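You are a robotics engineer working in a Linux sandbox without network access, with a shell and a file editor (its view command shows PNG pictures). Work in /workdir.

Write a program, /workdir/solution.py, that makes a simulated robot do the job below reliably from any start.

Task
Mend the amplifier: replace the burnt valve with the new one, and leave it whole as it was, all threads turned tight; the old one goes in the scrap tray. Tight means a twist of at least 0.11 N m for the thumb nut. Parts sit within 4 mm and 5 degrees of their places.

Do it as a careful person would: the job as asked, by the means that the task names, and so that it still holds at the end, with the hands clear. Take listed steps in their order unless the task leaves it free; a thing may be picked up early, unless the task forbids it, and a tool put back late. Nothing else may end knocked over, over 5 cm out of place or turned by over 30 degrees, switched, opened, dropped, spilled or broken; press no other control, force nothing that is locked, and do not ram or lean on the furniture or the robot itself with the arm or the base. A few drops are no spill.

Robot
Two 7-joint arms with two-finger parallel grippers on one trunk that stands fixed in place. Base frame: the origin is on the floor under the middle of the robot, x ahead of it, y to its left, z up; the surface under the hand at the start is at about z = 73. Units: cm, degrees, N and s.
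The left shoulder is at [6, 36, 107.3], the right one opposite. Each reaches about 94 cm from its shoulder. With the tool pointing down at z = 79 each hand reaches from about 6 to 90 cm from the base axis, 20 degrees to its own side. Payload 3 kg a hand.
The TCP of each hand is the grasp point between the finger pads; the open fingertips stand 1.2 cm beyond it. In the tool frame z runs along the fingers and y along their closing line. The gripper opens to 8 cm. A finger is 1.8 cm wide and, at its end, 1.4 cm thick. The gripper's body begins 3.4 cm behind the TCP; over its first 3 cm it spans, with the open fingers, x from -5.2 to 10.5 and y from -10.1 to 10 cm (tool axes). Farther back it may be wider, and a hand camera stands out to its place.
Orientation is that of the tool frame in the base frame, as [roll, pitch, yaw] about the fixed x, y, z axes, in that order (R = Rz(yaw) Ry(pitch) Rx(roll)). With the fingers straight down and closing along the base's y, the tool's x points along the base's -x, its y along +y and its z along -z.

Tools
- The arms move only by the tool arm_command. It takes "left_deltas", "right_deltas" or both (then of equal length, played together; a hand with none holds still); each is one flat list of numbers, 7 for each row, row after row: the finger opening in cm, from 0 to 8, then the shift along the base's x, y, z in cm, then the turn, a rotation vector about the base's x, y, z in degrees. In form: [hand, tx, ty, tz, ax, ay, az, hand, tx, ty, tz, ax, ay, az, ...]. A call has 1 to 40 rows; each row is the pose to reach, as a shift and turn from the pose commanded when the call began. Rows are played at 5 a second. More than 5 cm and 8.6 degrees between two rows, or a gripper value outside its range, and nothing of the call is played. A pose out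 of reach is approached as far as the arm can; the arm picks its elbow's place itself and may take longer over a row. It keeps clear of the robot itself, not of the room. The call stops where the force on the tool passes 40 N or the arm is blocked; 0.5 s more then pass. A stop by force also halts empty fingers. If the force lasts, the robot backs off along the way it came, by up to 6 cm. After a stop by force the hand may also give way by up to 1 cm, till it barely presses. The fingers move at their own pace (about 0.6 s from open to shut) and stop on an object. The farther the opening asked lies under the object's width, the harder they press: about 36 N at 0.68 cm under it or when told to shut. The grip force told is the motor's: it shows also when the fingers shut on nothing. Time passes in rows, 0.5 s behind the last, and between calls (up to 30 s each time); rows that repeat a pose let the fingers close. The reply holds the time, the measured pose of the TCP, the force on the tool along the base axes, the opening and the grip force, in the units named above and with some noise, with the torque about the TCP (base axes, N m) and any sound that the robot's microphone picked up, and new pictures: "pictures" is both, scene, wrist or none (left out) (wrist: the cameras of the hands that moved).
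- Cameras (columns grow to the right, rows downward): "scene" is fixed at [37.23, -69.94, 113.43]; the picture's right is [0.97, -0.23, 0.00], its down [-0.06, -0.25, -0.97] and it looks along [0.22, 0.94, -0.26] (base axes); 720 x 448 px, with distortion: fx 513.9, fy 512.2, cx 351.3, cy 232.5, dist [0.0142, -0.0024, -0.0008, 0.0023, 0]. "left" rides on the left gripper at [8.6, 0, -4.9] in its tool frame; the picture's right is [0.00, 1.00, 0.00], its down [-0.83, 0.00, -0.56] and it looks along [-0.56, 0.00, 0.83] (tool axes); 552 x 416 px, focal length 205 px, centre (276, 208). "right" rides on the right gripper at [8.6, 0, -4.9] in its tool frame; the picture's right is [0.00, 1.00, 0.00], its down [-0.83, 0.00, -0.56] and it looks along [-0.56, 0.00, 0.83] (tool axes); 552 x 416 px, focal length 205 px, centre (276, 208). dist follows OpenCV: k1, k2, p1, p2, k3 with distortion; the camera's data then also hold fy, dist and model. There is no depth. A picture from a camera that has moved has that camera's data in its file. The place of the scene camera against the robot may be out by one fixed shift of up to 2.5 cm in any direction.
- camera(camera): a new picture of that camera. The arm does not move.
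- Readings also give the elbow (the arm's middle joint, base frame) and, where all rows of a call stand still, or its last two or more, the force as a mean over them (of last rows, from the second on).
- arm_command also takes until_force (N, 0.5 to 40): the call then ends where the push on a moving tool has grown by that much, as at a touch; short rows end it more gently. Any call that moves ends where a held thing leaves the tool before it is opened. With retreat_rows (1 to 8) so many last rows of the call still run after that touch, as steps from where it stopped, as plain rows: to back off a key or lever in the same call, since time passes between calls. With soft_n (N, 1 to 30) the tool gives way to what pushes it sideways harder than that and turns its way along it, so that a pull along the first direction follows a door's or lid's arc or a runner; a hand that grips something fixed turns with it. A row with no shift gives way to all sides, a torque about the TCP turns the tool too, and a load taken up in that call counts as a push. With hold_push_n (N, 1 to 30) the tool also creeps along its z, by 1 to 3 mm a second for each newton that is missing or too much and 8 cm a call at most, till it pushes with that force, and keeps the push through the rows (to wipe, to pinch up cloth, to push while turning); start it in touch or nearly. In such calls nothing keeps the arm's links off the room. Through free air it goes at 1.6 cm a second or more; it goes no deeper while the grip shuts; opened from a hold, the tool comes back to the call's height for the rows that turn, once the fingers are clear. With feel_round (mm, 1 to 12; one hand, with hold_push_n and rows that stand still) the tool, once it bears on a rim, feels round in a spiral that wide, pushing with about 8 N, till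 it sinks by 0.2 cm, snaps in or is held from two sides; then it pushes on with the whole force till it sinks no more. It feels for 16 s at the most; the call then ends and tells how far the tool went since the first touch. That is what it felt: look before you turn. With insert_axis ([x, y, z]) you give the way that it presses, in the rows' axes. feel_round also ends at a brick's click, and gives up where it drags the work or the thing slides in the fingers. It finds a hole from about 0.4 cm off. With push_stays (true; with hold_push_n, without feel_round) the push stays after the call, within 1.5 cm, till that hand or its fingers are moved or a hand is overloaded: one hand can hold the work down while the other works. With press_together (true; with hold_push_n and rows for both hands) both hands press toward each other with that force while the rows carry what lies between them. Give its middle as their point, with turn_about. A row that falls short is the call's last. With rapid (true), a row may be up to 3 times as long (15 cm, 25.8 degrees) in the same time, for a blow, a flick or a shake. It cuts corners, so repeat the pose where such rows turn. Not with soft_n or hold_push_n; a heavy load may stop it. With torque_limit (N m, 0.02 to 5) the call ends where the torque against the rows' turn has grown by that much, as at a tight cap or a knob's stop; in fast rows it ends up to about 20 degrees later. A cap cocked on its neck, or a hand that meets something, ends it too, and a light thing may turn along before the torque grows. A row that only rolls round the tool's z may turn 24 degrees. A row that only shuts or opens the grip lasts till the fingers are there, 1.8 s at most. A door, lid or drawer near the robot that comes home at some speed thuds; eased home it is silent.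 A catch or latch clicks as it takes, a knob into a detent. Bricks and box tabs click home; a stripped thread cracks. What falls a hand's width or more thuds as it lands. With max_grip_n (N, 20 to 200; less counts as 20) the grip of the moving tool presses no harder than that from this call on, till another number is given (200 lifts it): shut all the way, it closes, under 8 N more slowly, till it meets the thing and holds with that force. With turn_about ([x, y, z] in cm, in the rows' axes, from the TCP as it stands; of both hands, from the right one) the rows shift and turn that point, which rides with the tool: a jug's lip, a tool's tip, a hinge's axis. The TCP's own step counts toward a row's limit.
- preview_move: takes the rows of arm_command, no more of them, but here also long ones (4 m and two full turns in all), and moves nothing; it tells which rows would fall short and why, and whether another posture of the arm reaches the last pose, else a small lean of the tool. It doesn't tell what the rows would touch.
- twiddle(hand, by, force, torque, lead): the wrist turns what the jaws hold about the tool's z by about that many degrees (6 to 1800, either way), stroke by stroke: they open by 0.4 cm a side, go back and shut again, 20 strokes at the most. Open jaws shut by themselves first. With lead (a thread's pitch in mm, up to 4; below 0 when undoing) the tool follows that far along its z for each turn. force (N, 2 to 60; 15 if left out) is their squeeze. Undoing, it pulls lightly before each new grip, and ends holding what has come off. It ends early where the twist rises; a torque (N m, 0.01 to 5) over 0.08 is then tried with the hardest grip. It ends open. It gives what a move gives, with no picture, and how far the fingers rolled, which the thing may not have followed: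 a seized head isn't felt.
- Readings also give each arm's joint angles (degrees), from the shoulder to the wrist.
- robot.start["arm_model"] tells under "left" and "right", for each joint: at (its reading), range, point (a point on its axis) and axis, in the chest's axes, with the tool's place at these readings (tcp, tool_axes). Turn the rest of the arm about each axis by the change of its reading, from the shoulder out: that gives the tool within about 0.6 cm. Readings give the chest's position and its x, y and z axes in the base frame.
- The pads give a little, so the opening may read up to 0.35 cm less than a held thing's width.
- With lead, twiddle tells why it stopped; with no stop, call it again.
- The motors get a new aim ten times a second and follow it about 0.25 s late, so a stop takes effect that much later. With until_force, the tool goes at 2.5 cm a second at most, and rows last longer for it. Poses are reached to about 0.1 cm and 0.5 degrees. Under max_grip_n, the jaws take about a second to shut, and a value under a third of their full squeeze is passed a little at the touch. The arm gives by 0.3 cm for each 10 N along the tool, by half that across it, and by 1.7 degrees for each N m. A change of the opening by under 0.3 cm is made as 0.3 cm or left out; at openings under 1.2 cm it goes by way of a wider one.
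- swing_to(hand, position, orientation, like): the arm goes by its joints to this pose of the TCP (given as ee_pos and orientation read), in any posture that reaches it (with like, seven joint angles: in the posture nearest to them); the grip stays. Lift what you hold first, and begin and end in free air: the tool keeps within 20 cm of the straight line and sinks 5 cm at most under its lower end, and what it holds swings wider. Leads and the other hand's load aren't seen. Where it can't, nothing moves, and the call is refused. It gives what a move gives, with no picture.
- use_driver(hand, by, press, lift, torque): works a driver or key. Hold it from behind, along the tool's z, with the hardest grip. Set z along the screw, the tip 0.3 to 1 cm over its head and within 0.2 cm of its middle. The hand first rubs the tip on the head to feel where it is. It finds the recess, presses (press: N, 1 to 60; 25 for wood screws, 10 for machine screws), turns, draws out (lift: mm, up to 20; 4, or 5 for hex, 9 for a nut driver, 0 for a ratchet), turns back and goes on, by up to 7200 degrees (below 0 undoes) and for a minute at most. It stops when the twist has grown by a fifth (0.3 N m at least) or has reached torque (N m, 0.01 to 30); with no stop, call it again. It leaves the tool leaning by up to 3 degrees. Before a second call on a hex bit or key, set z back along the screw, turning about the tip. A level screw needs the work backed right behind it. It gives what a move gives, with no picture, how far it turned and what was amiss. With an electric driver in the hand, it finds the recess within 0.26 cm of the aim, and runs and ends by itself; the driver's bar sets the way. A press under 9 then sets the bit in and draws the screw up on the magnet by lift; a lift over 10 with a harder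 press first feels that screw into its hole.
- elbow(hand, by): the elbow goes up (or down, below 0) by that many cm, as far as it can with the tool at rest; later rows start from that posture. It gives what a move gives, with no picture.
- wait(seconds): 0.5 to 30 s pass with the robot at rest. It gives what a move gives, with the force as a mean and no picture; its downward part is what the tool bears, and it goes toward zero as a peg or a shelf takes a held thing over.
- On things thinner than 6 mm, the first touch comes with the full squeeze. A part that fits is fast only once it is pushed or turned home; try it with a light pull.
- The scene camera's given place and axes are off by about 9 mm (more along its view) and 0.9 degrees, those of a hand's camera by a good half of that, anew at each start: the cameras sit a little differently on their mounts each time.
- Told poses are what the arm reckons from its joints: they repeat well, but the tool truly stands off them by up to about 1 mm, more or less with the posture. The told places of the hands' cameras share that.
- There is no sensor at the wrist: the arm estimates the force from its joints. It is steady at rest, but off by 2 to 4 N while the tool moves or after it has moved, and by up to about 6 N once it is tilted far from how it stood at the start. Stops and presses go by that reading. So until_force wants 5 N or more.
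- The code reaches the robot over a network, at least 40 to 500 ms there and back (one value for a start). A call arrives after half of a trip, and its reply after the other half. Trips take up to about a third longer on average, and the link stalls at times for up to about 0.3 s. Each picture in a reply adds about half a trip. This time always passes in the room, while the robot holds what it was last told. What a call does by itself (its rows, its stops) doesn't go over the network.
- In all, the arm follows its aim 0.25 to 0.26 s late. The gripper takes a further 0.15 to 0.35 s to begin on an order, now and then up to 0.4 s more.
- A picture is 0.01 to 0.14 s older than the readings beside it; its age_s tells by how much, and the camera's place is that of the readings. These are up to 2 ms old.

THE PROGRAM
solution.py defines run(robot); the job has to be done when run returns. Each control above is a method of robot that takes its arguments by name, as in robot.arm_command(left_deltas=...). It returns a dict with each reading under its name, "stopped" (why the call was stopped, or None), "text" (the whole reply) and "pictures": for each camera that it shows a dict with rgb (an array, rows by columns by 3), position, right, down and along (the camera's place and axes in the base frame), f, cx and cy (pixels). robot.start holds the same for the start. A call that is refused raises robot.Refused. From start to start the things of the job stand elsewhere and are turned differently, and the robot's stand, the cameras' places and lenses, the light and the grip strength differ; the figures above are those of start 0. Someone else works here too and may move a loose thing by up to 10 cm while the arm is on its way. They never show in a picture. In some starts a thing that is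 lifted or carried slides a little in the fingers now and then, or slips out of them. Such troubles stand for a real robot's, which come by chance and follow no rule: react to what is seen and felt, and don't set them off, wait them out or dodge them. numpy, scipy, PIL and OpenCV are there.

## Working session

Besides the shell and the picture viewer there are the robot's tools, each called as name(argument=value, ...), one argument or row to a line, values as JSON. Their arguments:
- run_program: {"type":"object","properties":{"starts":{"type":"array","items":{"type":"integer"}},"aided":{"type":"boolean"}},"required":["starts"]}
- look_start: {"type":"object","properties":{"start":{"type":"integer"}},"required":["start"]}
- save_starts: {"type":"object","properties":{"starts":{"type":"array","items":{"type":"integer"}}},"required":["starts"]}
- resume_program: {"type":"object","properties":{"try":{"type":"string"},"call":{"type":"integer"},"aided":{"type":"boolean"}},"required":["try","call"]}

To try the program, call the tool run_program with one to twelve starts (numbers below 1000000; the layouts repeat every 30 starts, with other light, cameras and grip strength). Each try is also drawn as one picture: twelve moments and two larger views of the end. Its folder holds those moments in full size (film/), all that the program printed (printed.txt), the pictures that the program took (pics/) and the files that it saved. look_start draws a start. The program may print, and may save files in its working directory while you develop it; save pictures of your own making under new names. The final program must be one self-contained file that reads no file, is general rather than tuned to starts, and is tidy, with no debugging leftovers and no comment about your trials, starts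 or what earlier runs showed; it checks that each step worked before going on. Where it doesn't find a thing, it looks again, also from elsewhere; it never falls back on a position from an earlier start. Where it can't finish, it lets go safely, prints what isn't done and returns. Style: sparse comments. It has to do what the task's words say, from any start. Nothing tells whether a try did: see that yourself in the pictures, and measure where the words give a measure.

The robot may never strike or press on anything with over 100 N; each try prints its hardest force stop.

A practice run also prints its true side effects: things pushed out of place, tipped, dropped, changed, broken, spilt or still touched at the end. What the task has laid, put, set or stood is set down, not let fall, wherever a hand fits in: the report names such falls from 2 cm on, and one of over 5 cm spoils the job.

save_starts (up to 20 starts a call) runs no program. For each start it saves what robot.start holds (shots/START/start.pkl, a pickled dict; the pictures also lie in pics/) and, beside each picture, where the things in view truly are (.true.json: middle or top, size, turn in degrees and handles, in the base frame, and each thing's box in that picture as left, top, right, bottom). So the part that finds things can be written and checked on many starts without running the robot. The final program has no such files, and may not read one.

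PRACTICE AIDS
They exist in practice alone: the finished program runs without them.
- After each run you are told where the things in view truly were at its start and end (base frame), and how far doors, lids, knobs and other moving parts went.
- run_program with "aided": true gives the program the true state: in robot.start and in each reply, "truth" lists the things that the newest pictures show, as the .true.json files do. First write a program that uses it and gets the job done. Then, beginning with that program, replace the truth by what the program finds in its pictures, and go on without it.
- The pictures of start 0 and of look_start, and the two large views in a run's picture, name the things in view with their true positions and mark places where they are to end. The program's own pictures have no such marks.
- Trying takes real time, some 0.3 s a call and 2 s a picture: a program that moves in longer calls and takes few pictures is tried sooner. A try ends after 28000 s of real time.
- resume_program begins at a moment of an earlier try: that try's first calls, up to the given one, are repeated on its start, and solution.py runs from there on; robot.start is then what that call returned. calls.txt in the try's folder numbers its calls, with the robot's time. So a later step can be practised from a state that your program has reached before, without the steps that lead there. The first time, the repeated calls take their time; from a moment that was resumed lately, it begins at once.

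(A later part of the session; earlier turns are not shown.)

```bash
cd /workdir && ls -la . src && cat src/core.py src/room.py src/arm.py
```

```text
.:
total 176
drwxr-xr-x  9 agent agent  4096 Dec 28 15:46 .
drwxr-xr-x 22 root  root   4096 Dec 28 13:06 ..
drwxr-xr-x  2 agent agent  4096 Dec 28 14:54 __pycache__
-rw-r--r--  1 agent agent  3632 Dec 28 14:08 base.py
-rw-r--r--  1 agent agent   290 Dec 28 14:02 crop.py
-rw-r--r--  1 agent agent   886 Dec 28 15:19 data.py
-rw-r--r--  1 agent agent   884 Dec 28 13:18 e1.py
-rw-r--r--  1 agent agent   795 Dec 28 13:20 e2.py
-rw-r--r--  1 agent agent  2027 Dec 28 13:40 e3.py
-rw-r--r--  1 agent agent  1268 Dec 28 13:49 e4.py
-rw-r--r--  1 agent agent  1707 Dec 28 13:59 e5.py
-rw-r--r--  1 agent agent  1447 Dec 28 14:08 e6.py
-rw-r--r--  1 agent agent  2665 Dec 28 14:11 e7.py
-rw-r--r--  1 agent agent  1210 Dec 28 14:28 e8.py
-rw-r--r--  1 agent agent   743 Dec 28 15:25 ev.py
-rwxr-xr-x  1 agent agent    43 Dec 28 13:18 mk.sh
-rw-r--r--  1 agent agent   750 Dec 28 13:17 mont.py
drwxr-xr-x  2 agent agent  4096 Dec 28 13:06 pics
drwxr-xr-x 29 agent agent  4096 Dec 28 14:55 runs
drwxr-xr-x 32 agent agent  4096 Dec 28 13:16 shots
-rw-r--r--  1 agent agent 23169 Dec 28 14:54 solution.py
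drwxr-xr-x  2 agent agent  4096 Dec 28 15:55 src
drwxr-xr-x  3 agent agent  4096 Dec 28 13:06 start0
-rw-r--r--  1 agent agent  1972 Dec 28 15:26 t1.py
-rw-r--r--  1 agent agent  1251 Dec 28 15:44 t10.py
-rw-r--r--  1 agent agent  1448 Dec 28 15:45 t11.py
-rw-r--r--  1 agent agent  1060 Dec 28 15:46 t12.py
-rw-r--r--  1 agent agent   835 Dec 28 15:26 t2.py
-rw-r--r--  1 agent agent  2084 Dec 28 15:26 t3.py
-rw-r--r--  1 agent agent   959 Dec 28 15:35 t4.py
-rw-r--r--  1 agent agent  1280 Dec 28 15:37 t5.py
-rw-r--r--  1 agent agent   599 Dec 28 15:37 t6.py
-rw-r--r--  1 agent agent   913 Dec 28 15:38 t7.py
-rw-r--r--  1 agent agent  1354 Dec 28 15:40 t8.py
-rw-r--r--  1 agent agent  1142 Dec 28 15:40 t9.py
-rw-r--r--  1 agent agent   794 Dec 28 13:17 tbl.py
-rw-r--r--  1 agent agent   987 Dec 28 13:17 tbl2.py
drwxr-xr-x  2 agent agent  4096 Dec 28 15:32 v

src:
total 68
drwxr-xr-x 2 agent agent  4096 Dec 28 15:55 .
drwxr-xr-x 9 agent agent  4096 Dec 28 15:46 ..
-rw-r--r-- 1 agent agent 15237 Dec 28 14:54 aided.py
-rw-r--r-- 1 agent agent  7109 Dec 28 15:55 arm.py
-rw-r--r-- 1 agent agent  2684 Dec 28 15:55 core.py
-rw-r--r-- 1 agent agent  6732 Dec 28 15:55 core_aided.bak
-rw-r--r-- 1 agent agent  2289 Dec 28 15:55 room.py
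-rw-r--r-- 1 agent agent  7321 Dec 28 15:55 see.py
-rw-r--r-- 1 agent agent  9138 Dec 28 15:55 things.py
"""Replace the amplifier's burnt valve: strip it, swap the valve, rebuild it. Lengths in cm, angles in degrees."""
from collections import namedtuple
from itertools import product

import cv2
import numpy as np
from numpy.linalg import inv, norm
from scipy.optimize import least_squares
from scipy.spatial.transform import Rotation

BENCH, CHASSIS, PLATE, ABOVE = 73.0, 79.3, 88.9, 96.0
X, Y, UP = np.eye(3)


class Setback(Exception):
    """A step went wrong and may be tried again."""


# Geometry

def spin(axis, degrees):
    return Rotation.from_rotvec(np.radians(degrees) * np.asarray(axis, float)).as_matrix()


def upright(yaw):
    """Fingers down; at yaw 0 they close along y and the camera is on the robot's side."""
    return spin(UP, yaw) @ np.diag([-1.0, 1.0, -1.0])


def heading(v):
    return float(np.degrees(np.arctan2(v[1], v[0])))


def wrap(angle, period=360):
    return (angle + period / 2) % period - period / 2


def level(point, z):
    return np.array([point[0], point[1], z], float)


def apart(a, b):
    return float(np.hypot(a[0] - b[0], a[1] - b[1]))


def frame(pos, rot=np.eye(3)):
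    pose = np.eye(4)
    pose[:3, :3], pose[:3, 3] = rot, pos
    return pose


def split(pose):
    return pose[:3, 3], pose[:3, :3]


def carry(pose, points):
    return points @ pose[:3, :3].T + pose[:3, 3]


def differ(a, b, cm, degrees):
    shift, turn = split(inv(a) @ b)
    return norm(shift) > cm or Rotation.from_matrix(turn).magnitude() > np.radians(degrees)


def grid(xs, ys, zs):
    return np.stack(np.meshgrid(xs, ys, zs, indexing="ij"), -1).reshape(-1, 3).astype(float)


def circle(radius, *heights, n=24):
    a = np.linspace(0, 2 * np.pi, n, endpoint=False)
    return np.vstack([np.column_stack([radius * np.cos(a), radius * np.sin(a), np.full(n, z)]) for z in heights])


def corners(hx, hy, *heights):
    return grid((-hx, hx), (-hy, hy), heights)


def border(hx, hy, z):
    along = np.linspace(-0.8, 0.8, 4)
    return np.vstack([grid(hx * along, (-hy, hy), [z]), grid((-hx, hx), hy * along, [z])])


def slab(xs, ys, z):
    return grid(*(np.linspace(lo, hi, int((hi - lo) / 0.7) + 2) for lo, hi in (xs, ys)), [z])


def around(centres, *points):
    return (centres[:, None] + np.vstack(points)).reshape(-1, 3)


class Place:
    """A position and yaw on the bench."""

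    def __init__(self, xy, yaw=0.0):
        self.xy, self.yaw = np.array(xy[:2], float), float(yaw)

    def pose(self, z=0.0):
        return frame(level(self.xy, z), spin(UP, self.yaw))

    def at(self, dx=0.0, dy=0.0, z=0.0):
        return carry(self.pose(), np.array([dx, dy, z]))

    def local(self, points):
        return carry(inv(self.pose()), points)


# Room for the hand

HAND = np.vstack([slab((-3.1, 3.1), (-10.2, 10.2), -3.4), slab((-3.1, 3.1), (-10.2, 10.2), -9.0),
                  slab((-5.2, -3.1), (-2, 2), -4.5), slab((3.1, 11), (-1.6, 1.6), -4.2),
                  slab((-5.2, 5.2), (-5.2, 5.2), -12.0)])


def hand(opening):
    finger = np.vstack([slab((-0.9, 0.9), (opening / 2, opening / 2 + thick), z)
                        for z, thick in ((1.2, 1.4), (-0.8, 1.5), (-1.8, 2.0), (-2.8, 2.5))])
    return np.vstack([HAND, finger, finger * [1, -1, 1]])


def clearance(obstacles, points):
    if points[:, 2].min() < BENCH:
        return -1.0
    return min(obstacle.distance(points).min() for obstacle in obstacles)


class Block:
    """An upright box that stands on the bench."""

    def __init__(self, place, xs, ys, top):
        self.place, self.top = place, top
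        self.mid, self.half = np.mean([xs, ys], 1), np.ptp([xs, ys], axis=1) / 2

    def distance(self, points):
        p = self.place.local(points)
        out = np.column_stack([np.abs(p[:, :2] - self.mid) - self.half, p[:, 2] - self.top])
        return norm(np.maximum(out, 0), axis=1) + np.minimum(out.max(1), 0)


class Clutter:
    """All that a view does not show as bare bench, taken to be as high as the small things on it."""
    CELL, CELLS, TOP = 0.15, 400, BENCH + 3.3

    def __init__(self, view, but=()):
        bare = np.float32(view.classes["bench"])
        for piece in but:
            hull = np.int32(cv2.convexHull(np.float32(view.project(piece))).round())
            cv2.fillConvexPoly(bare, hull, 1)
            cv2.polylines(bare, [hull], True, 1, 5)
        span = self.CELL * (np.arange(self.CELLS) - self.CELLS / 2)
        cells = level(view.origin, BENCH) + grid(span, span, [0])
        free = np.uint8(view.sample(bare, view.project(cells)) > 0.5).reshape(self.CELLS, -1)
        free = cv2.morphologyEx(free, cv2.MORPH_CLOSE, np.ones((3, 3), np.uint8))
        self.corner = cells[0, :2]
        self.room = cv2.distanceTransform(np.pad(free[1:-1, 1:-1], 1), cv2.DIST_L2, 5) * self.CELL

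    def distance(self, points):
        i, j = np.clip(((points[:, :2] - self.corner) / self.CELL).round().astype(int), 0, self.CELLS - 1).T
        return np.hypot(self.room[i, j], np.maximum(points[:, 2] - self.TOP, 0))


# The arms

class Arm:
    def __init__(self, robot, side):
        self.robot, self.side = robot, side
        self.sign = 1 if side == "left" else -1
        self.shoulder = np.array([6, 36 * self.sign])
        self.mount, self.amp, self.load, self.sounds = np.zeros(6), None, None, ""
        self.read(robot.start, anew=True)
        self.opening = min(self.gap, 8.0)

    def read(self, reply, anew=False):
        self.pos = np.array(reply[self.side + "_ee_pos"], float)
        self.rot = Rotation.from_euler("xyz", reply[self.side + "_orientation"], degrees=True).as_matrix()
        self.gap, self.roll = reply[self.side + "_finger_gap"], reply[self.side + "_joint angles"][6]
        self.sounds += "".join(line for line in reply["text"].splitlines() if line.startswith("heard"))
        if anew:
            self.aim, self.aim_rot = self.pos, self.rot
        return reply

    @property
    def pose(self):
        return frame(self.pos, self.rot)

    def bearing(self, pos):
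        return heading(pos[:2] - self.shoulder)

    def facing(self, pos, roll):
        """The upright hand whose last joint stands at about this angle."""
        return upright(self.bearing(pos) + self.sign * roll)

    def strain(self, pos, rot):
        """How awkward a pose is: about 1 where the arm no longer reaches it."""
        roll = wrap(self.sign * (heading(rot[:, 1]) - 90 - self.bearing(pos)) + 45) - 45
        reach = apart(pos, self.shoulder)
        return (0.1 * max(0, roll - 100, -170 - roll) + 0.001 * abs(roll + 30)
                + 0.2 * max(0, reach - 76) + 0.02 * max(0, 42 - reach))

    def play(self, poses, **options):
        rows = []
        for opening, pos, rot in poses:
            turn = Rotation.from_matrix(rot @ self.aim_rot.T).as_rotvec(degrees=True)
            rows += [float(x) for x in (opening, *(pos - self.aim), *turn)]
        reply = self.robot.arm_command(**{self.side + "_deltas": rows}, pictures="none", **options)
        self.opening, self.aim, self.aim_rot = poses[-1]
        self.read(reply, anew=bool(reply["stopped"]) or "hold_push_n" in options)
        if self.load and (self.gap < self.load.width - 0.6 or "left the" in (reply["stopped"] or "")):
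            part, self.load = self.load.part, None
            part.near = self.pos
            raise Setback(f"the {part.name} slipped out of the fingers")
        return reply

    def path(self, pos, rot, step):
        """Rows to a pose, rolling the way that keeps the wrist within its range."""
        rel = self.aim_rot.T @ rot
        quat = Rotation.from_matrix(rel).as_quat()
        roll = np.degrees(2 * np.arctan2(quat[2], quat[3]))
        wrist = self.roll - self.sign * (self.bearing(pos) - self.bearing(self.pos))
        roll = min(roll + 360.0 * np.arange(-2, 3), key=lambda r: abs(wrist - self.sign * r + 45) + 0.1 * abs(r))
        swing = Rotation.from_matrix(rel @ spin(UP, -roll)).as_rotvec()
        shift, tilt = pos - self.aim, np.degrees(norm(swing))
        per_row = 20 if tilt < 0.01 and norm(shift) < 0.001 else 8
        n = max(1, int(np.ceil(max(norm(shift) / step, np.hypot(tilt, roll) / per_row))))
        return [(self.opening, self.aim + shift * t,
                 self.aim_rot @ Rotation.from_rotvec(swing * t).as_matrix() @ spin(UP, roll * t))
                for t in np.arange(1, n + 1) / n]

    def move(self, pos, rot=None, step=None, **options):
        """Go straight to a pose; tells whether something stopped it."""
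        step = step or (2.5 if self.load else 4.0)
        rows = self.path(np.array(pos, float), self.aim_rot if rot is None else rot, step)
        rows.append(rows[-1])
        return any(self.play(rows[k:k + 40], **options)["stopped"] for k in range(0, len(rows), 40))

    def go(self, pos, rot=None, step=None):
        """A move through free air, which has to arrive."""
        if self.move(pos, rot, step) or norm(self.pos - self.aim) > 0.8:
            self.aim, self.aim_rot = self.pos, self.rot
            raise Setback(f"the {self.side} hand did not get where it was sent")

    def rise(self):
        """Up till the hand and its load clear everything on the bench."""
        z = ABOVE
        if self.load:
            z = max(z, 91.8 - self.load.lowest(self.aim_rot))
        if self.aim[2] < z - 0.2:
            self.go(level(self.aim, z), step=2.0 if self.load else 3.0)
        return z

    def travel(self, pos, rot, opening=None):
        over = max(self.rise(), pos[2])
        self.opening = opening or self.opening
        self.go(level(pos, over), rot)
        if pos[2] < over:
            self.go(pos)

    def trim(self):
        """Take out the sideways error that a move has left."""
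        error = level(self.aim - self.pos, 0)
        if norm(error) > 0.05:
            self.go(self.aim + error)

    def touch(self, z, force=7.0, step=0.25):
        """Sink to z or to the first touch; gives the height of the touch, or None."""
        return self.pos[2] if self.move(level(self.aim, z), step=step, until_force=force) else None

    def reach_down(self, z):
        touched = self.touch(z, step=0.45)
        if touched is not None and touched > z + 0.25:
            raise Setback("the fingers met something on their way down")

    def grip(self, load, slack=0.3):
        self.play([(max(0.0, load.width - 1.3), self.aim, self.aim_rot)] * 3)
        if abs(self.gap - load.width) > slack:
            self.release(load.opening)
            raise Setback(f"the fingers did not get hold of the {load.part.name}")
        self.load = load

    def release(self, opening):
        self.load = None
        self.play([(opening, self.aim, self.aim_rot)] * 2)

    def strokes(self, count, way, axis):
        """Turn a nut off (way 1) or on (way -1) in wide wrist strokes that follow its thread."""
        rolls = np.linspace(-130, 100, 11)[::way * self.sign]
        heights = np.clip(self.aim[2] + way * 0.051 * np.linspace(0, count, 10 * count + 1), 90.3, 90.82)
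        for k in range(count):
            zs = heights[10 * k:10 * k + 11]
            rows = [(1.1 if way > 0 else 1.45, level(axis, z), self.facing(axis, q)) for z, q in zip(zs, rolls)]
            rows.append(rows[-1])
            if k < count - 1:
                rows += [(2.8, level(axis, zs[-1]), self.facing(axis, q)) for q in (*rolls[::-1], rolls[0])]
            if self.play(rows)["stopped"]:
                raise Setback("the hand was stopped while turning a nut")

    def stroke_start(self, way, axis):
        return self.facing(axis, -130 if way * self.sign > 0 else 100)

    def look(self):
        return View(self.robot.camera(camera=self.side)["pictures"][self.side], self.mount)

    def rest(self):
        pos = np.array([45, 46.0 * self.sign, 108])
        if norm(self.aim - pos) < 1:
            return
        try:
            self.travel(pos, upright(0), None if self.load else 8.0)
        except Setback:
            self.read(self.robot.swing_to(hand=self.side, position=list(pos), orientation=[180, 0, 180],
                                          like=[10, 0, 0, 110, 0, 70, 10]), anew=True)
```

```bash
cd /workdir && cat src/see.py src/things.py
```

```text
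# Pictures

def ramp(value, low, high):
    return np.clip((value - low) / (high - low), 0, 1)


class View:
    """A hand camera's picture, balanced on the bench's colour and sorted into colour classes."""

    def __init__(self, picture, mount):
        self.picture = picture
        self.remount(mount)
        rgb = cv2.GaussianBlur(picture["rgb"].astype(np.float32), (0, 0), 0.6)
        hue, sat, _ = cv2.split(cv2.cvtColor(rgb, cv2.COLOR_RGB2HSV))
        green = (hue > 95) & (hue < 190) & (sat > 0.11) & (sat < 0.45)
        if green.mean() > 0.05:
            rgb *= np.float32([104, 132, 116]) / np.median(rgb[green], 0)
        self.rgb = rgb
        hue, sat, val = cv2.split(cv2.cvtColor(rgb, cv2.COLOR_RGB2HSV))

        def hues(low, high, soft):
            return ramp(np.abs(wrap(hue - (low + high) / 2)), (high - low) / 2 + soft, (high - low) / 2)

        warm, chroma = (rgb[..., 0] + 4) / (rgb[..., 1] + 4), sat * val
        grey = ramp(rgb[..., 1] - rgb[..., 0], 0.13 * val + 3, 0.07 * val + 2) * ramp(sat, 0.4, 0.25)
        self.classes = {
            "bench": hues(115, 170, 12) * ramp(sat, 0.09, 0.14) * ramp(chroma, 8, 14) * ramp(chroma, 56, 46),
            "brass": hues(40, 60, 5) * ramp(sat, 0.28, 0.42) * ramp(val, 45, 100),
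            "olive": hues(40, 68, 8) * ramp(sat, 0.2, 0.6) * ramp(val, 20, 50),
            "orange": hues(18, 34, 5) * ramp(sat, 0.55, 0.65) * ramp(val, 60, 90),
            "red": hues(-8, 12, 6) * ramp(sat, 0.45, 0.6) * ramp(val, 70, 110),
            "blue": hues(200, 230, 10) * ramp(sat, 0.25, 0.35),
            "brown": ramp(warm, 0.95, 1.08) * ramp(val, 130, 95) * ramp(chroma, 55, 40),
            "dark": ramp(val, 115, 85) * np.maximum(grey, ramp(val, 45, 30)),
            "grey": grey * ramp(val, 45, 70),
            "light": grey * ramp(val, 90, 130),
        }
        self.classes["other"] = 1 - self.classes["bench"]

    def remount(self, mount):
        axes = np.array([self.picture[name] for name in ("right", "down", "along")], float)
        self.origin = np.array(self.picture["position"]) + mount[:3] @ axes
        self.axes = Rotation.from_rotvec(mount[3:], degrees=True).as_matrix() @ axes

    def project(self, points):
        q = (points - self.origin) @ self.axes.T
        return q[..., :2] / np.maximum(q[..., 2:], 0.5) * self.picture["f"] + [self.picture["cx"] - 0.5, self.picture["cy"] - 0.5]

    def inside(self, pixels, margin=2):
        return ((pixels >= margin) & (pixels <= np.array(self.rgb.shape[1::-1]) - 1 - margin)).all(-1)

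    def sample(self, image, pixels):
        flat = pixels.reshape(-1, 2).astype(np.float32)
        rows = np.resize(flat, (len(flat) // 1024 + 1, 1024, 2))
        out = cv2.remap(np.float32(image), rows, None, cv2.INTER_LINEAR)
        return out.reshape(-1, *image.shape[2:])[:len(flat)].reshape(pixels.shape[:-1] + image.shape[2:])

    def shows(self, name, points):
        return self.sample(self.classes[name], self.project(points))


def likeness(view, marks, centres, yaw):
    """How well the marks (class, weight, points) of a thing match the view, at most 1, for each centre."""
    total = sum(weight * view.shows(name, centres[:, None] + points @ spin(UP, yaw).T).mean(1)
                for name, weight, points in marks)
    return total / sum(weight for _, weight, _ in marks if weight > 0)


def search(view, marks, centre, radius, step, yaws, allowed=None):
    """The best matching place around a centre, and its likeness."""
    centre, turn = np.array(centre, float), abs(yaws[1] - yaws[0]) if len(yaws) > 1 else 0
    for _ in range(3):
        spread = step * np.arange(-np.ceil(radius / step), np.ceil(radius / step) + 1)
        centres = centre + grid(spread, spread, [0])
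        if allowed:
            centres, allowed = centres[allowed(centres)], None
            if not len(centres):
                return Place(centre), 0.0
        scores = np.array([likeness(view, marks, centres, yaw) for yaw in yaws])
        i, j = np.unravel_index(scores.argmax(), scores.shape)
        centre, yaw = centres[j], yaws[i]
        radius, step, turn = step, step / 2.5, turn / 2.5
        yaws = yaw + turn * np.arange(-2, 3) if turn else [yaw]
    return Place(centre, yaw), float(scores.max())


def outline(view, pieces):
    """Samples along the pieces' outlines: the piece, two point numbers and a share between them."""
    samples, first = [], 0
    for k, piece in enumerate(pieces):
        pixels = view.project(piece)
        hull = cv2.convexHull(np.float32(pixels), returnPoints=False)[:, 0]
        for a, b in zip(hull, np.roll(hull, -1)):
            n = int(min(norm(pixels[b] - pixels[a]), 400) / 4) + 1
            samples += [(k, first + a, first + b, (j + 0.5) / n) for j in range(n)]
        first += len(piece)
    samples = np.array(samples)
    return (*samples[:, :3].astype(int).T, samples[:, 3:])


def colour_edges(view, pixels, colours):
    """Where along each row of pixels its colour class ends, and how clearly."""
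    profile = np.zeros(pixels.shape[:2])
    for colour in set(colours) - {""}:
        profile[colours == colour] = view.sample(view.classes[colour], pixels[colours == colour])
    inner = np.cumsum(profile - 0.5, 1)
    best = inner.argmax(1)
    peak = inner.max(1)
    return best, ramp(np.minimum(peak, peak - inner[:, -1]), 1, 5)


def sharp_edges(view, pixels):
    """Where along each row of pixels the picture changes most, and how clearly."""
    profile = view.sample(view.rgb, pixels)
    change = norm(profile[:, :-12] - profile[:, 12:], axis=2)
    best = change.argmax(1)
    return best + 6, ramp(change.max(1), 6, 25) * (best > 0) * (best < change.shape[1] - 1)


def fit(view, shape, start, leeway, colours=(), sharp=True):
    """Adjust the numbers of shape(numbers) till its outlines lie on edges; also gives the share that does."""
    numbers = start = np.array(start, float)
    scale = view.picture["f"] / norm(np.vstack(shape(start)).mean(0) - view.origin)
    stages = [(2 + cm * scale, True) for cm in (0.8, 0.6, 0.4) if colours] + [(px, False) for px in (2.75, 2.25) if sharp]
    for reach, by_colour in stages:
        piece, a, b, share = outline(view, shape(numbers))
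        pixels = view.project(np.vstack(shape(numbers)))
        side = pixels[b] - pixels[a]
        spots = pixels[a] + share * side
        normals = side[:, ::-1] * [1, -1] / (norm(side, axis=1, keepdims=True) + 1e-9)
        offsets = np.arange(-reach, reach + 0.01, 0.125)
        across = spots[:, None] + offsets[:, None] * normals[:, None]
        best, clear = colour_edges(view, across, np.array(colours)[piece]) if by_colour else sharp_edges(view, across)
        seen = view.inside(spots, reach)
        edges, weight = spots + offsets[best, None] * normals, clear * seen

        def misses(trial):
            pixels = view.project(np.vstack(shape(trial)))
            off = ((pixels[a] + share * (pixels[b] - pixels[a]) - edges) * normals).sum(1)
            return np.concatenate([weight * off, 0.3 * (trial - start) / leeway])

        solved = least_squares(misses, numbers, loss="soft_l1" if by_colour else "cauchy", f_scale=reach / 5, x_scale=leeway)
        numbers = solved.x
    return numbers, float((weight * (np.abs(solved.fun[:len(a)]) < 0.4 * reach)).sum() / max(seen.sum(), 8))


# The things of the job

STUDS = corners(2.8, 8.8, 0)
SOCKETS = (-4.6, 1.2)
WHOLE_AMP = [("brass", 1, around(STUDS, circle(0.5, 90.2, n=5))),
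             ("dark", 0.7, grid((-3, -2, 2, 3), (-6, -3, 0, 3, 6), [PLATE])),
             ("blue", 0.5, grid((-4, -1, 2, 5), (-11.6, 11.6), [CHASSIS])),
             ("bench", -0.6, grid((-5, 0, 5), (-11, 0, 11), [CHASSIS]))]
LYING = spin(Y, 90)

Grasp = namedtuple("Grasp", "pose opening width cost handy tip", defaults=(0.0, False, 0.0))


class Look:
    """How a thing looks in one way of resting, with its origin `height` above the support."""

    def __init__(self, height, marks, pieces, grasps=None, colours=(), tilt=np.eye(3), period=180, step=0.8,
                 sharp=True, least=(0.6, 0.4), turns=(0,)):
        self.height, self.marks, self.pieces, self.grasps, self.colours = height, marks, pieces, grasps, colours
        self.tilt, self.period, self.step, self.sharp, self.least, self.turns = tilt, period, step, sharp, least, turns

    def pose(self, place, floor):
        return place.pose(floor + self.height) @ frame(0, self.tilt)

    def outlines(self, pose):
        return [carry(pose, piece) for piece in self.pieces]

    def refine(self, view, place, floor):
        numbers, share = fit(view, lambda n: self.outlines(self.pose(Place(n, n[2]), floor)), [*place.xy, place.yaw],
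                             np.array([0.5, 0.5, 4.0]), self.colours, self.sharp)
        return Sighting(self, Place(numbers, numbers[2] if self.period else 0), floor, share)

    def spot(self, view, centre, radius, floor=BENCH, allowed=None):
        """A sighting within a radius of a centre, or None."""
        yaws = np.arange(0, self.period or 1, 10.0) if len(self.turns) == 1 else [0]
        refused = []

        def open_to(centres):
            ok = allowed(centres) if allowed else np.ones(len(centres), bool)
            for xy in refused:
                ok &= norm(centres[:, :2] - xy, axis=1) > 2
            return ok

        for _ in range(3):
            place, alike = search(view, self.marks, level(centre, floor + self.height), radius, self.step, yaws, open_to)
            if alike < self.least[0]:
                break
            seen = max((self.refine(view, Place(place.xy, place.yaw + turn), floor) for turn in self.turns),
                       key=lambda seen: seen.share)
            if seen.share > self.least[1] and apart(seen.place.xy, place.xy) < 2:
                return seen
            refused.append(place.xy)
        return None

    def held(self, view, pose):
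        """The pose of the thing near the one expected between the fingers, or None."""
        def shifted(n):
            return start @ frame(n[:3], Rotation.from_rotvec(n[3:], degrees=True).as_matrix())

        best, most = None, 0.45
        for dx, dz, tilt in sorted(product((0, -0.3, 0.3, -0.6, 0.6), (0, -0.3, -0.6, 0.3), (0, -12, 12)), key=norm):
            start = frame(dz * UP) @ pose @ frame(dx * X, spin(Y, tilt))
            numbers, share = fit(view, lambda n: self.outlines(shifted(n)), np.zeros(6),
                                 np.array([0.5, 0.1, 0.5, 1, 5, 1]), self.colours if self.step > 0.5 else ())
            if share > most:
                best, most = shifted(numbers), share
            if most > 0.72:
                break
        return best


class Sighting(namedtuple("Sighting", "look place floor share")):
    @property
    def pose(self):
        return self.look.pose(self.place, self.floor)

    @property
    def pos(self):
        return self.pose[:3, 3]

    def likeness(self, view):
        return likeness(view, self.look.marks, self.pos[None], self.place.yaw)[0]

    def hand_pose(self, grasp):
        return self.place.pose(self.floor) @ grasp.pose


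def nut_grasps():
    for yaw in range(0, 360, 15):
        yield Grasp(frame(1.42 * UP, upright(yaw)), 3.0, 1.88, handy=True)


def fallen_nut_grasps(yaws):
    """Grasps that let the wrist turn the nut's top upward by most of a right angle, and plain ones to drag it clear."""
    def grasps():
        for yaw in yaws:
            for flip, (lean, tip) in product((1, -1), ((-48, 73), (-25, 73), (0, 0))):
                if flip * lean == -25 and flip > 0 or flip < 0 and lean == -48:
                    continue
                rot = spin(UP, yaw) @ spin(Y, -lean) @ upright(90 - 90 * flip)
                low = (corners(0.9, 0, 1.2) @ rot.T)[:, 2].min()
                yield Grasp(frame((0.12 - low) * UP - level(rot[:, 2], 0) * 0.5, rot), 3.0, 1.88, 0.5 * (tip == 0),
                            tip=-tip * flip)
    return grasps


def bar_grasps(z, opening, width):
    def grasps():
        yield Grasp(frame(z * UP, upright(0)), opening, width, handy=True)
        for dx, flip in product((0, -2, 2), (0, 180)):
            yield Grasp(frame([dx, 0, z], upright(flip)), opening, width, 0.3 + 0.05 * abs(dx))
    return grasps


def valve_grasps():
    for along, flip, skew, roll in product((-2.1, -1, 0, 1, 2, 3), (0, 180), range(-40, 41, 10), (0, -12, 12)):
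        handy = (along, flip, skew, roll) == (-2.1, 0, 0, 0)
        rot = spin(UP, skew) @ spin(X, roll) @ upright(flip)
        opening = (3.3 + 1.8 * abs(np.sin(np.radians(skew)))) / np.cos(np.radians(skew)) + 1.0
        cost = 0.3 * (not handy) + 0.004 * abs(skew) + 0.015 * abs(roll) + 0.02 * abs(along)
        yield Grasp(frame([along, 0, 1.55] - rot[:, 2] * (0.7 if roll else 0), rot), opening, 3.08, cost, handy)


NUT_PIECES = [np.vstack([circle(0.98, -0.425, 0.425), circle(0.6, -0.875)]), circle(0.24, 0.425), circle(0.98, 0.425)]
NUT_TOP = [("brass", 1, circle(0.62, 0.425, n=8)), ("brass", -0.6, circle(1.25, 0.425, n=12)),
           ("brass", -0.15, circle(0, 0.425, n=1))]
NUT = Look(0.875, NUT_TOP, NUT_PIECES, nut_grasps, period=0, step=0.3, least=(0.45, 0.45))

CAGE = Look(9.7, [("dark", 1, grid(np.linspace(-9.5, 9.5, 8), (-3.5, -1.8, 1.8, 3.5), [0])),
                  ("dark", -0.5, border(10.6, 4.6, 0)), ("light", 0.2, grid((-3, -1.5, 0, 1.5, 3), [0], [2.9]))],
            [corners(10, 4, 0)], bar_grasps(12.2, 4.0, 0.92), ("dark",), least=(0.65, 0.35))
DAMPER = Look(1.5, [("red", 1, grid(np.linspace(-4.6, 4.6, 6), (-1.6, 0, 1.6), [0])),
                    ("red", -0.7, border(5.6, 2.6, 0))],
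              [corners(5, 2, 0, -1.5)], bar_grasps(1.4, 5.5, 3.94), ("red",), least=(0.75, 0.55))
TRAY = Look(3.2, [("orange", 1, grid(np.linspace(-5.6, 5.6, 6), (-3.6, -1.2, 1.2, 3.6), [0])),
                  ("orange", -0.7, border(6.9, 4.9, 0))],
            [np.vstack([corners(6.25, 3.6, 0, -3.1), corners(5.6, 4.25, 0, -3.1)])], colours=("other",))

BASE_MARKS = ("brown", 1, grid((-2.8, -2.1, -1.4), (-1, 0, 1), [0]))
BESIDE_VALVE = np.vstack([grid((-2.5, -1, 0.5, 2, 3.5), (-2.3, 2.3), [0]), grid((-5.6, 5.6), (-1, 0, 1), [0])])
VALVE = Look(1.55, [BASE_MARKS, ("grey", 1, grid((0.3, 1.2, 2.1, 3), (-0.7, 0, 0.7), [0])), ("bench", 0.7, BESIDE_VALVE)],
             [circle(1.53, -3.2, -1.0), np.vstack([circle(1.17, -1.0, 3.4), circle(0.6, 4.2)])], valve_grasps,
             ("brown", "other"), LYING, 360, sharp=False, least=(0.8, 0.36))
BURNT = Look(1.55, [("dark", 1, grid((-2.8, -1.6, -0.4, 0.8, 2), (-1, 0, 1), [0])),
                    ("light", 0.7, grid((3.5, 3.9), (-0.6, 0, 0.6), [0])), ("dark", -0.7, BESIDE_VALVE)],
             [np.vstack([circle(1.53, -3.2, -1.0), circle(1.42, 2.8)]), np.vstack([circle(1.42, 3.2), circle(1.0, 4.3)])],
             valve_grasps, ("dark", "light"), LYING, 360, sharp=False, least=(0.65, 0.3))

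NUT_BODY = NUT_PIECES[0]
CAGE_BODY = np.vstack([border(10, 4, -9.7), corners(10, 4, 0, -9.7), grid((-6, -2, 2, 6), [0], [-9.7])])
DAMPER_BODY = np.vstack([border(5, 2, -1.5), corners(5, 2, 0, -1.5)])
VALVE_BODY = np.vstack([circle(1.55, -3.2, -1.0, n=12), circle(1.45, 1.2, 3.5, n=12), circle(0.9, -4.4, 4.4, n=6)])


class Part:
    """A movable thing: its seat on the amplifier (x, y, yaw, floor), the arm that fits it, and where it is."""

    def __init__(self, name, looks, body, arm, seat=None, parking=(-16, -8)):
        self.name, self.looks, self.body, self.arm, self.parking = name, looks, body, arm, parking
        self.seat, self.fitted = seat, seat is not None
        self.near, self.yaw = None, 0.0

    def spot(self, view, centre, radius, floor=BENCH, allowed=None):
        found = [seen for look in self.looks if (seen := look.spot(view, centre, radius, floor, allowed))]
        if not found:
            return None
        seen = max(found, key=lambda seen: seen.share)
        if seen.look.period == 180:
            seen.place.yaw = self.yaw + wrap(seen.place.yaw - self.yaw, 180)
        return seen


class Load:
    """A part in the fingers: its pose in the tool's frame, and the attitude to lay it down in."""

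    def __init__(self, part, pose, width, opening, attitude):
        self.part, self.pose, self.width, self.opening, self.attitude = part, pose, width, opening, attitude
        self.last_seen = None

    def lowest(self, rot):
        return (carry(self.pose, self.part.body) @ rot.T)[:, 2].min()

    def hand_for(self, pose):
        return split(pose @ inv(self.pose))
```

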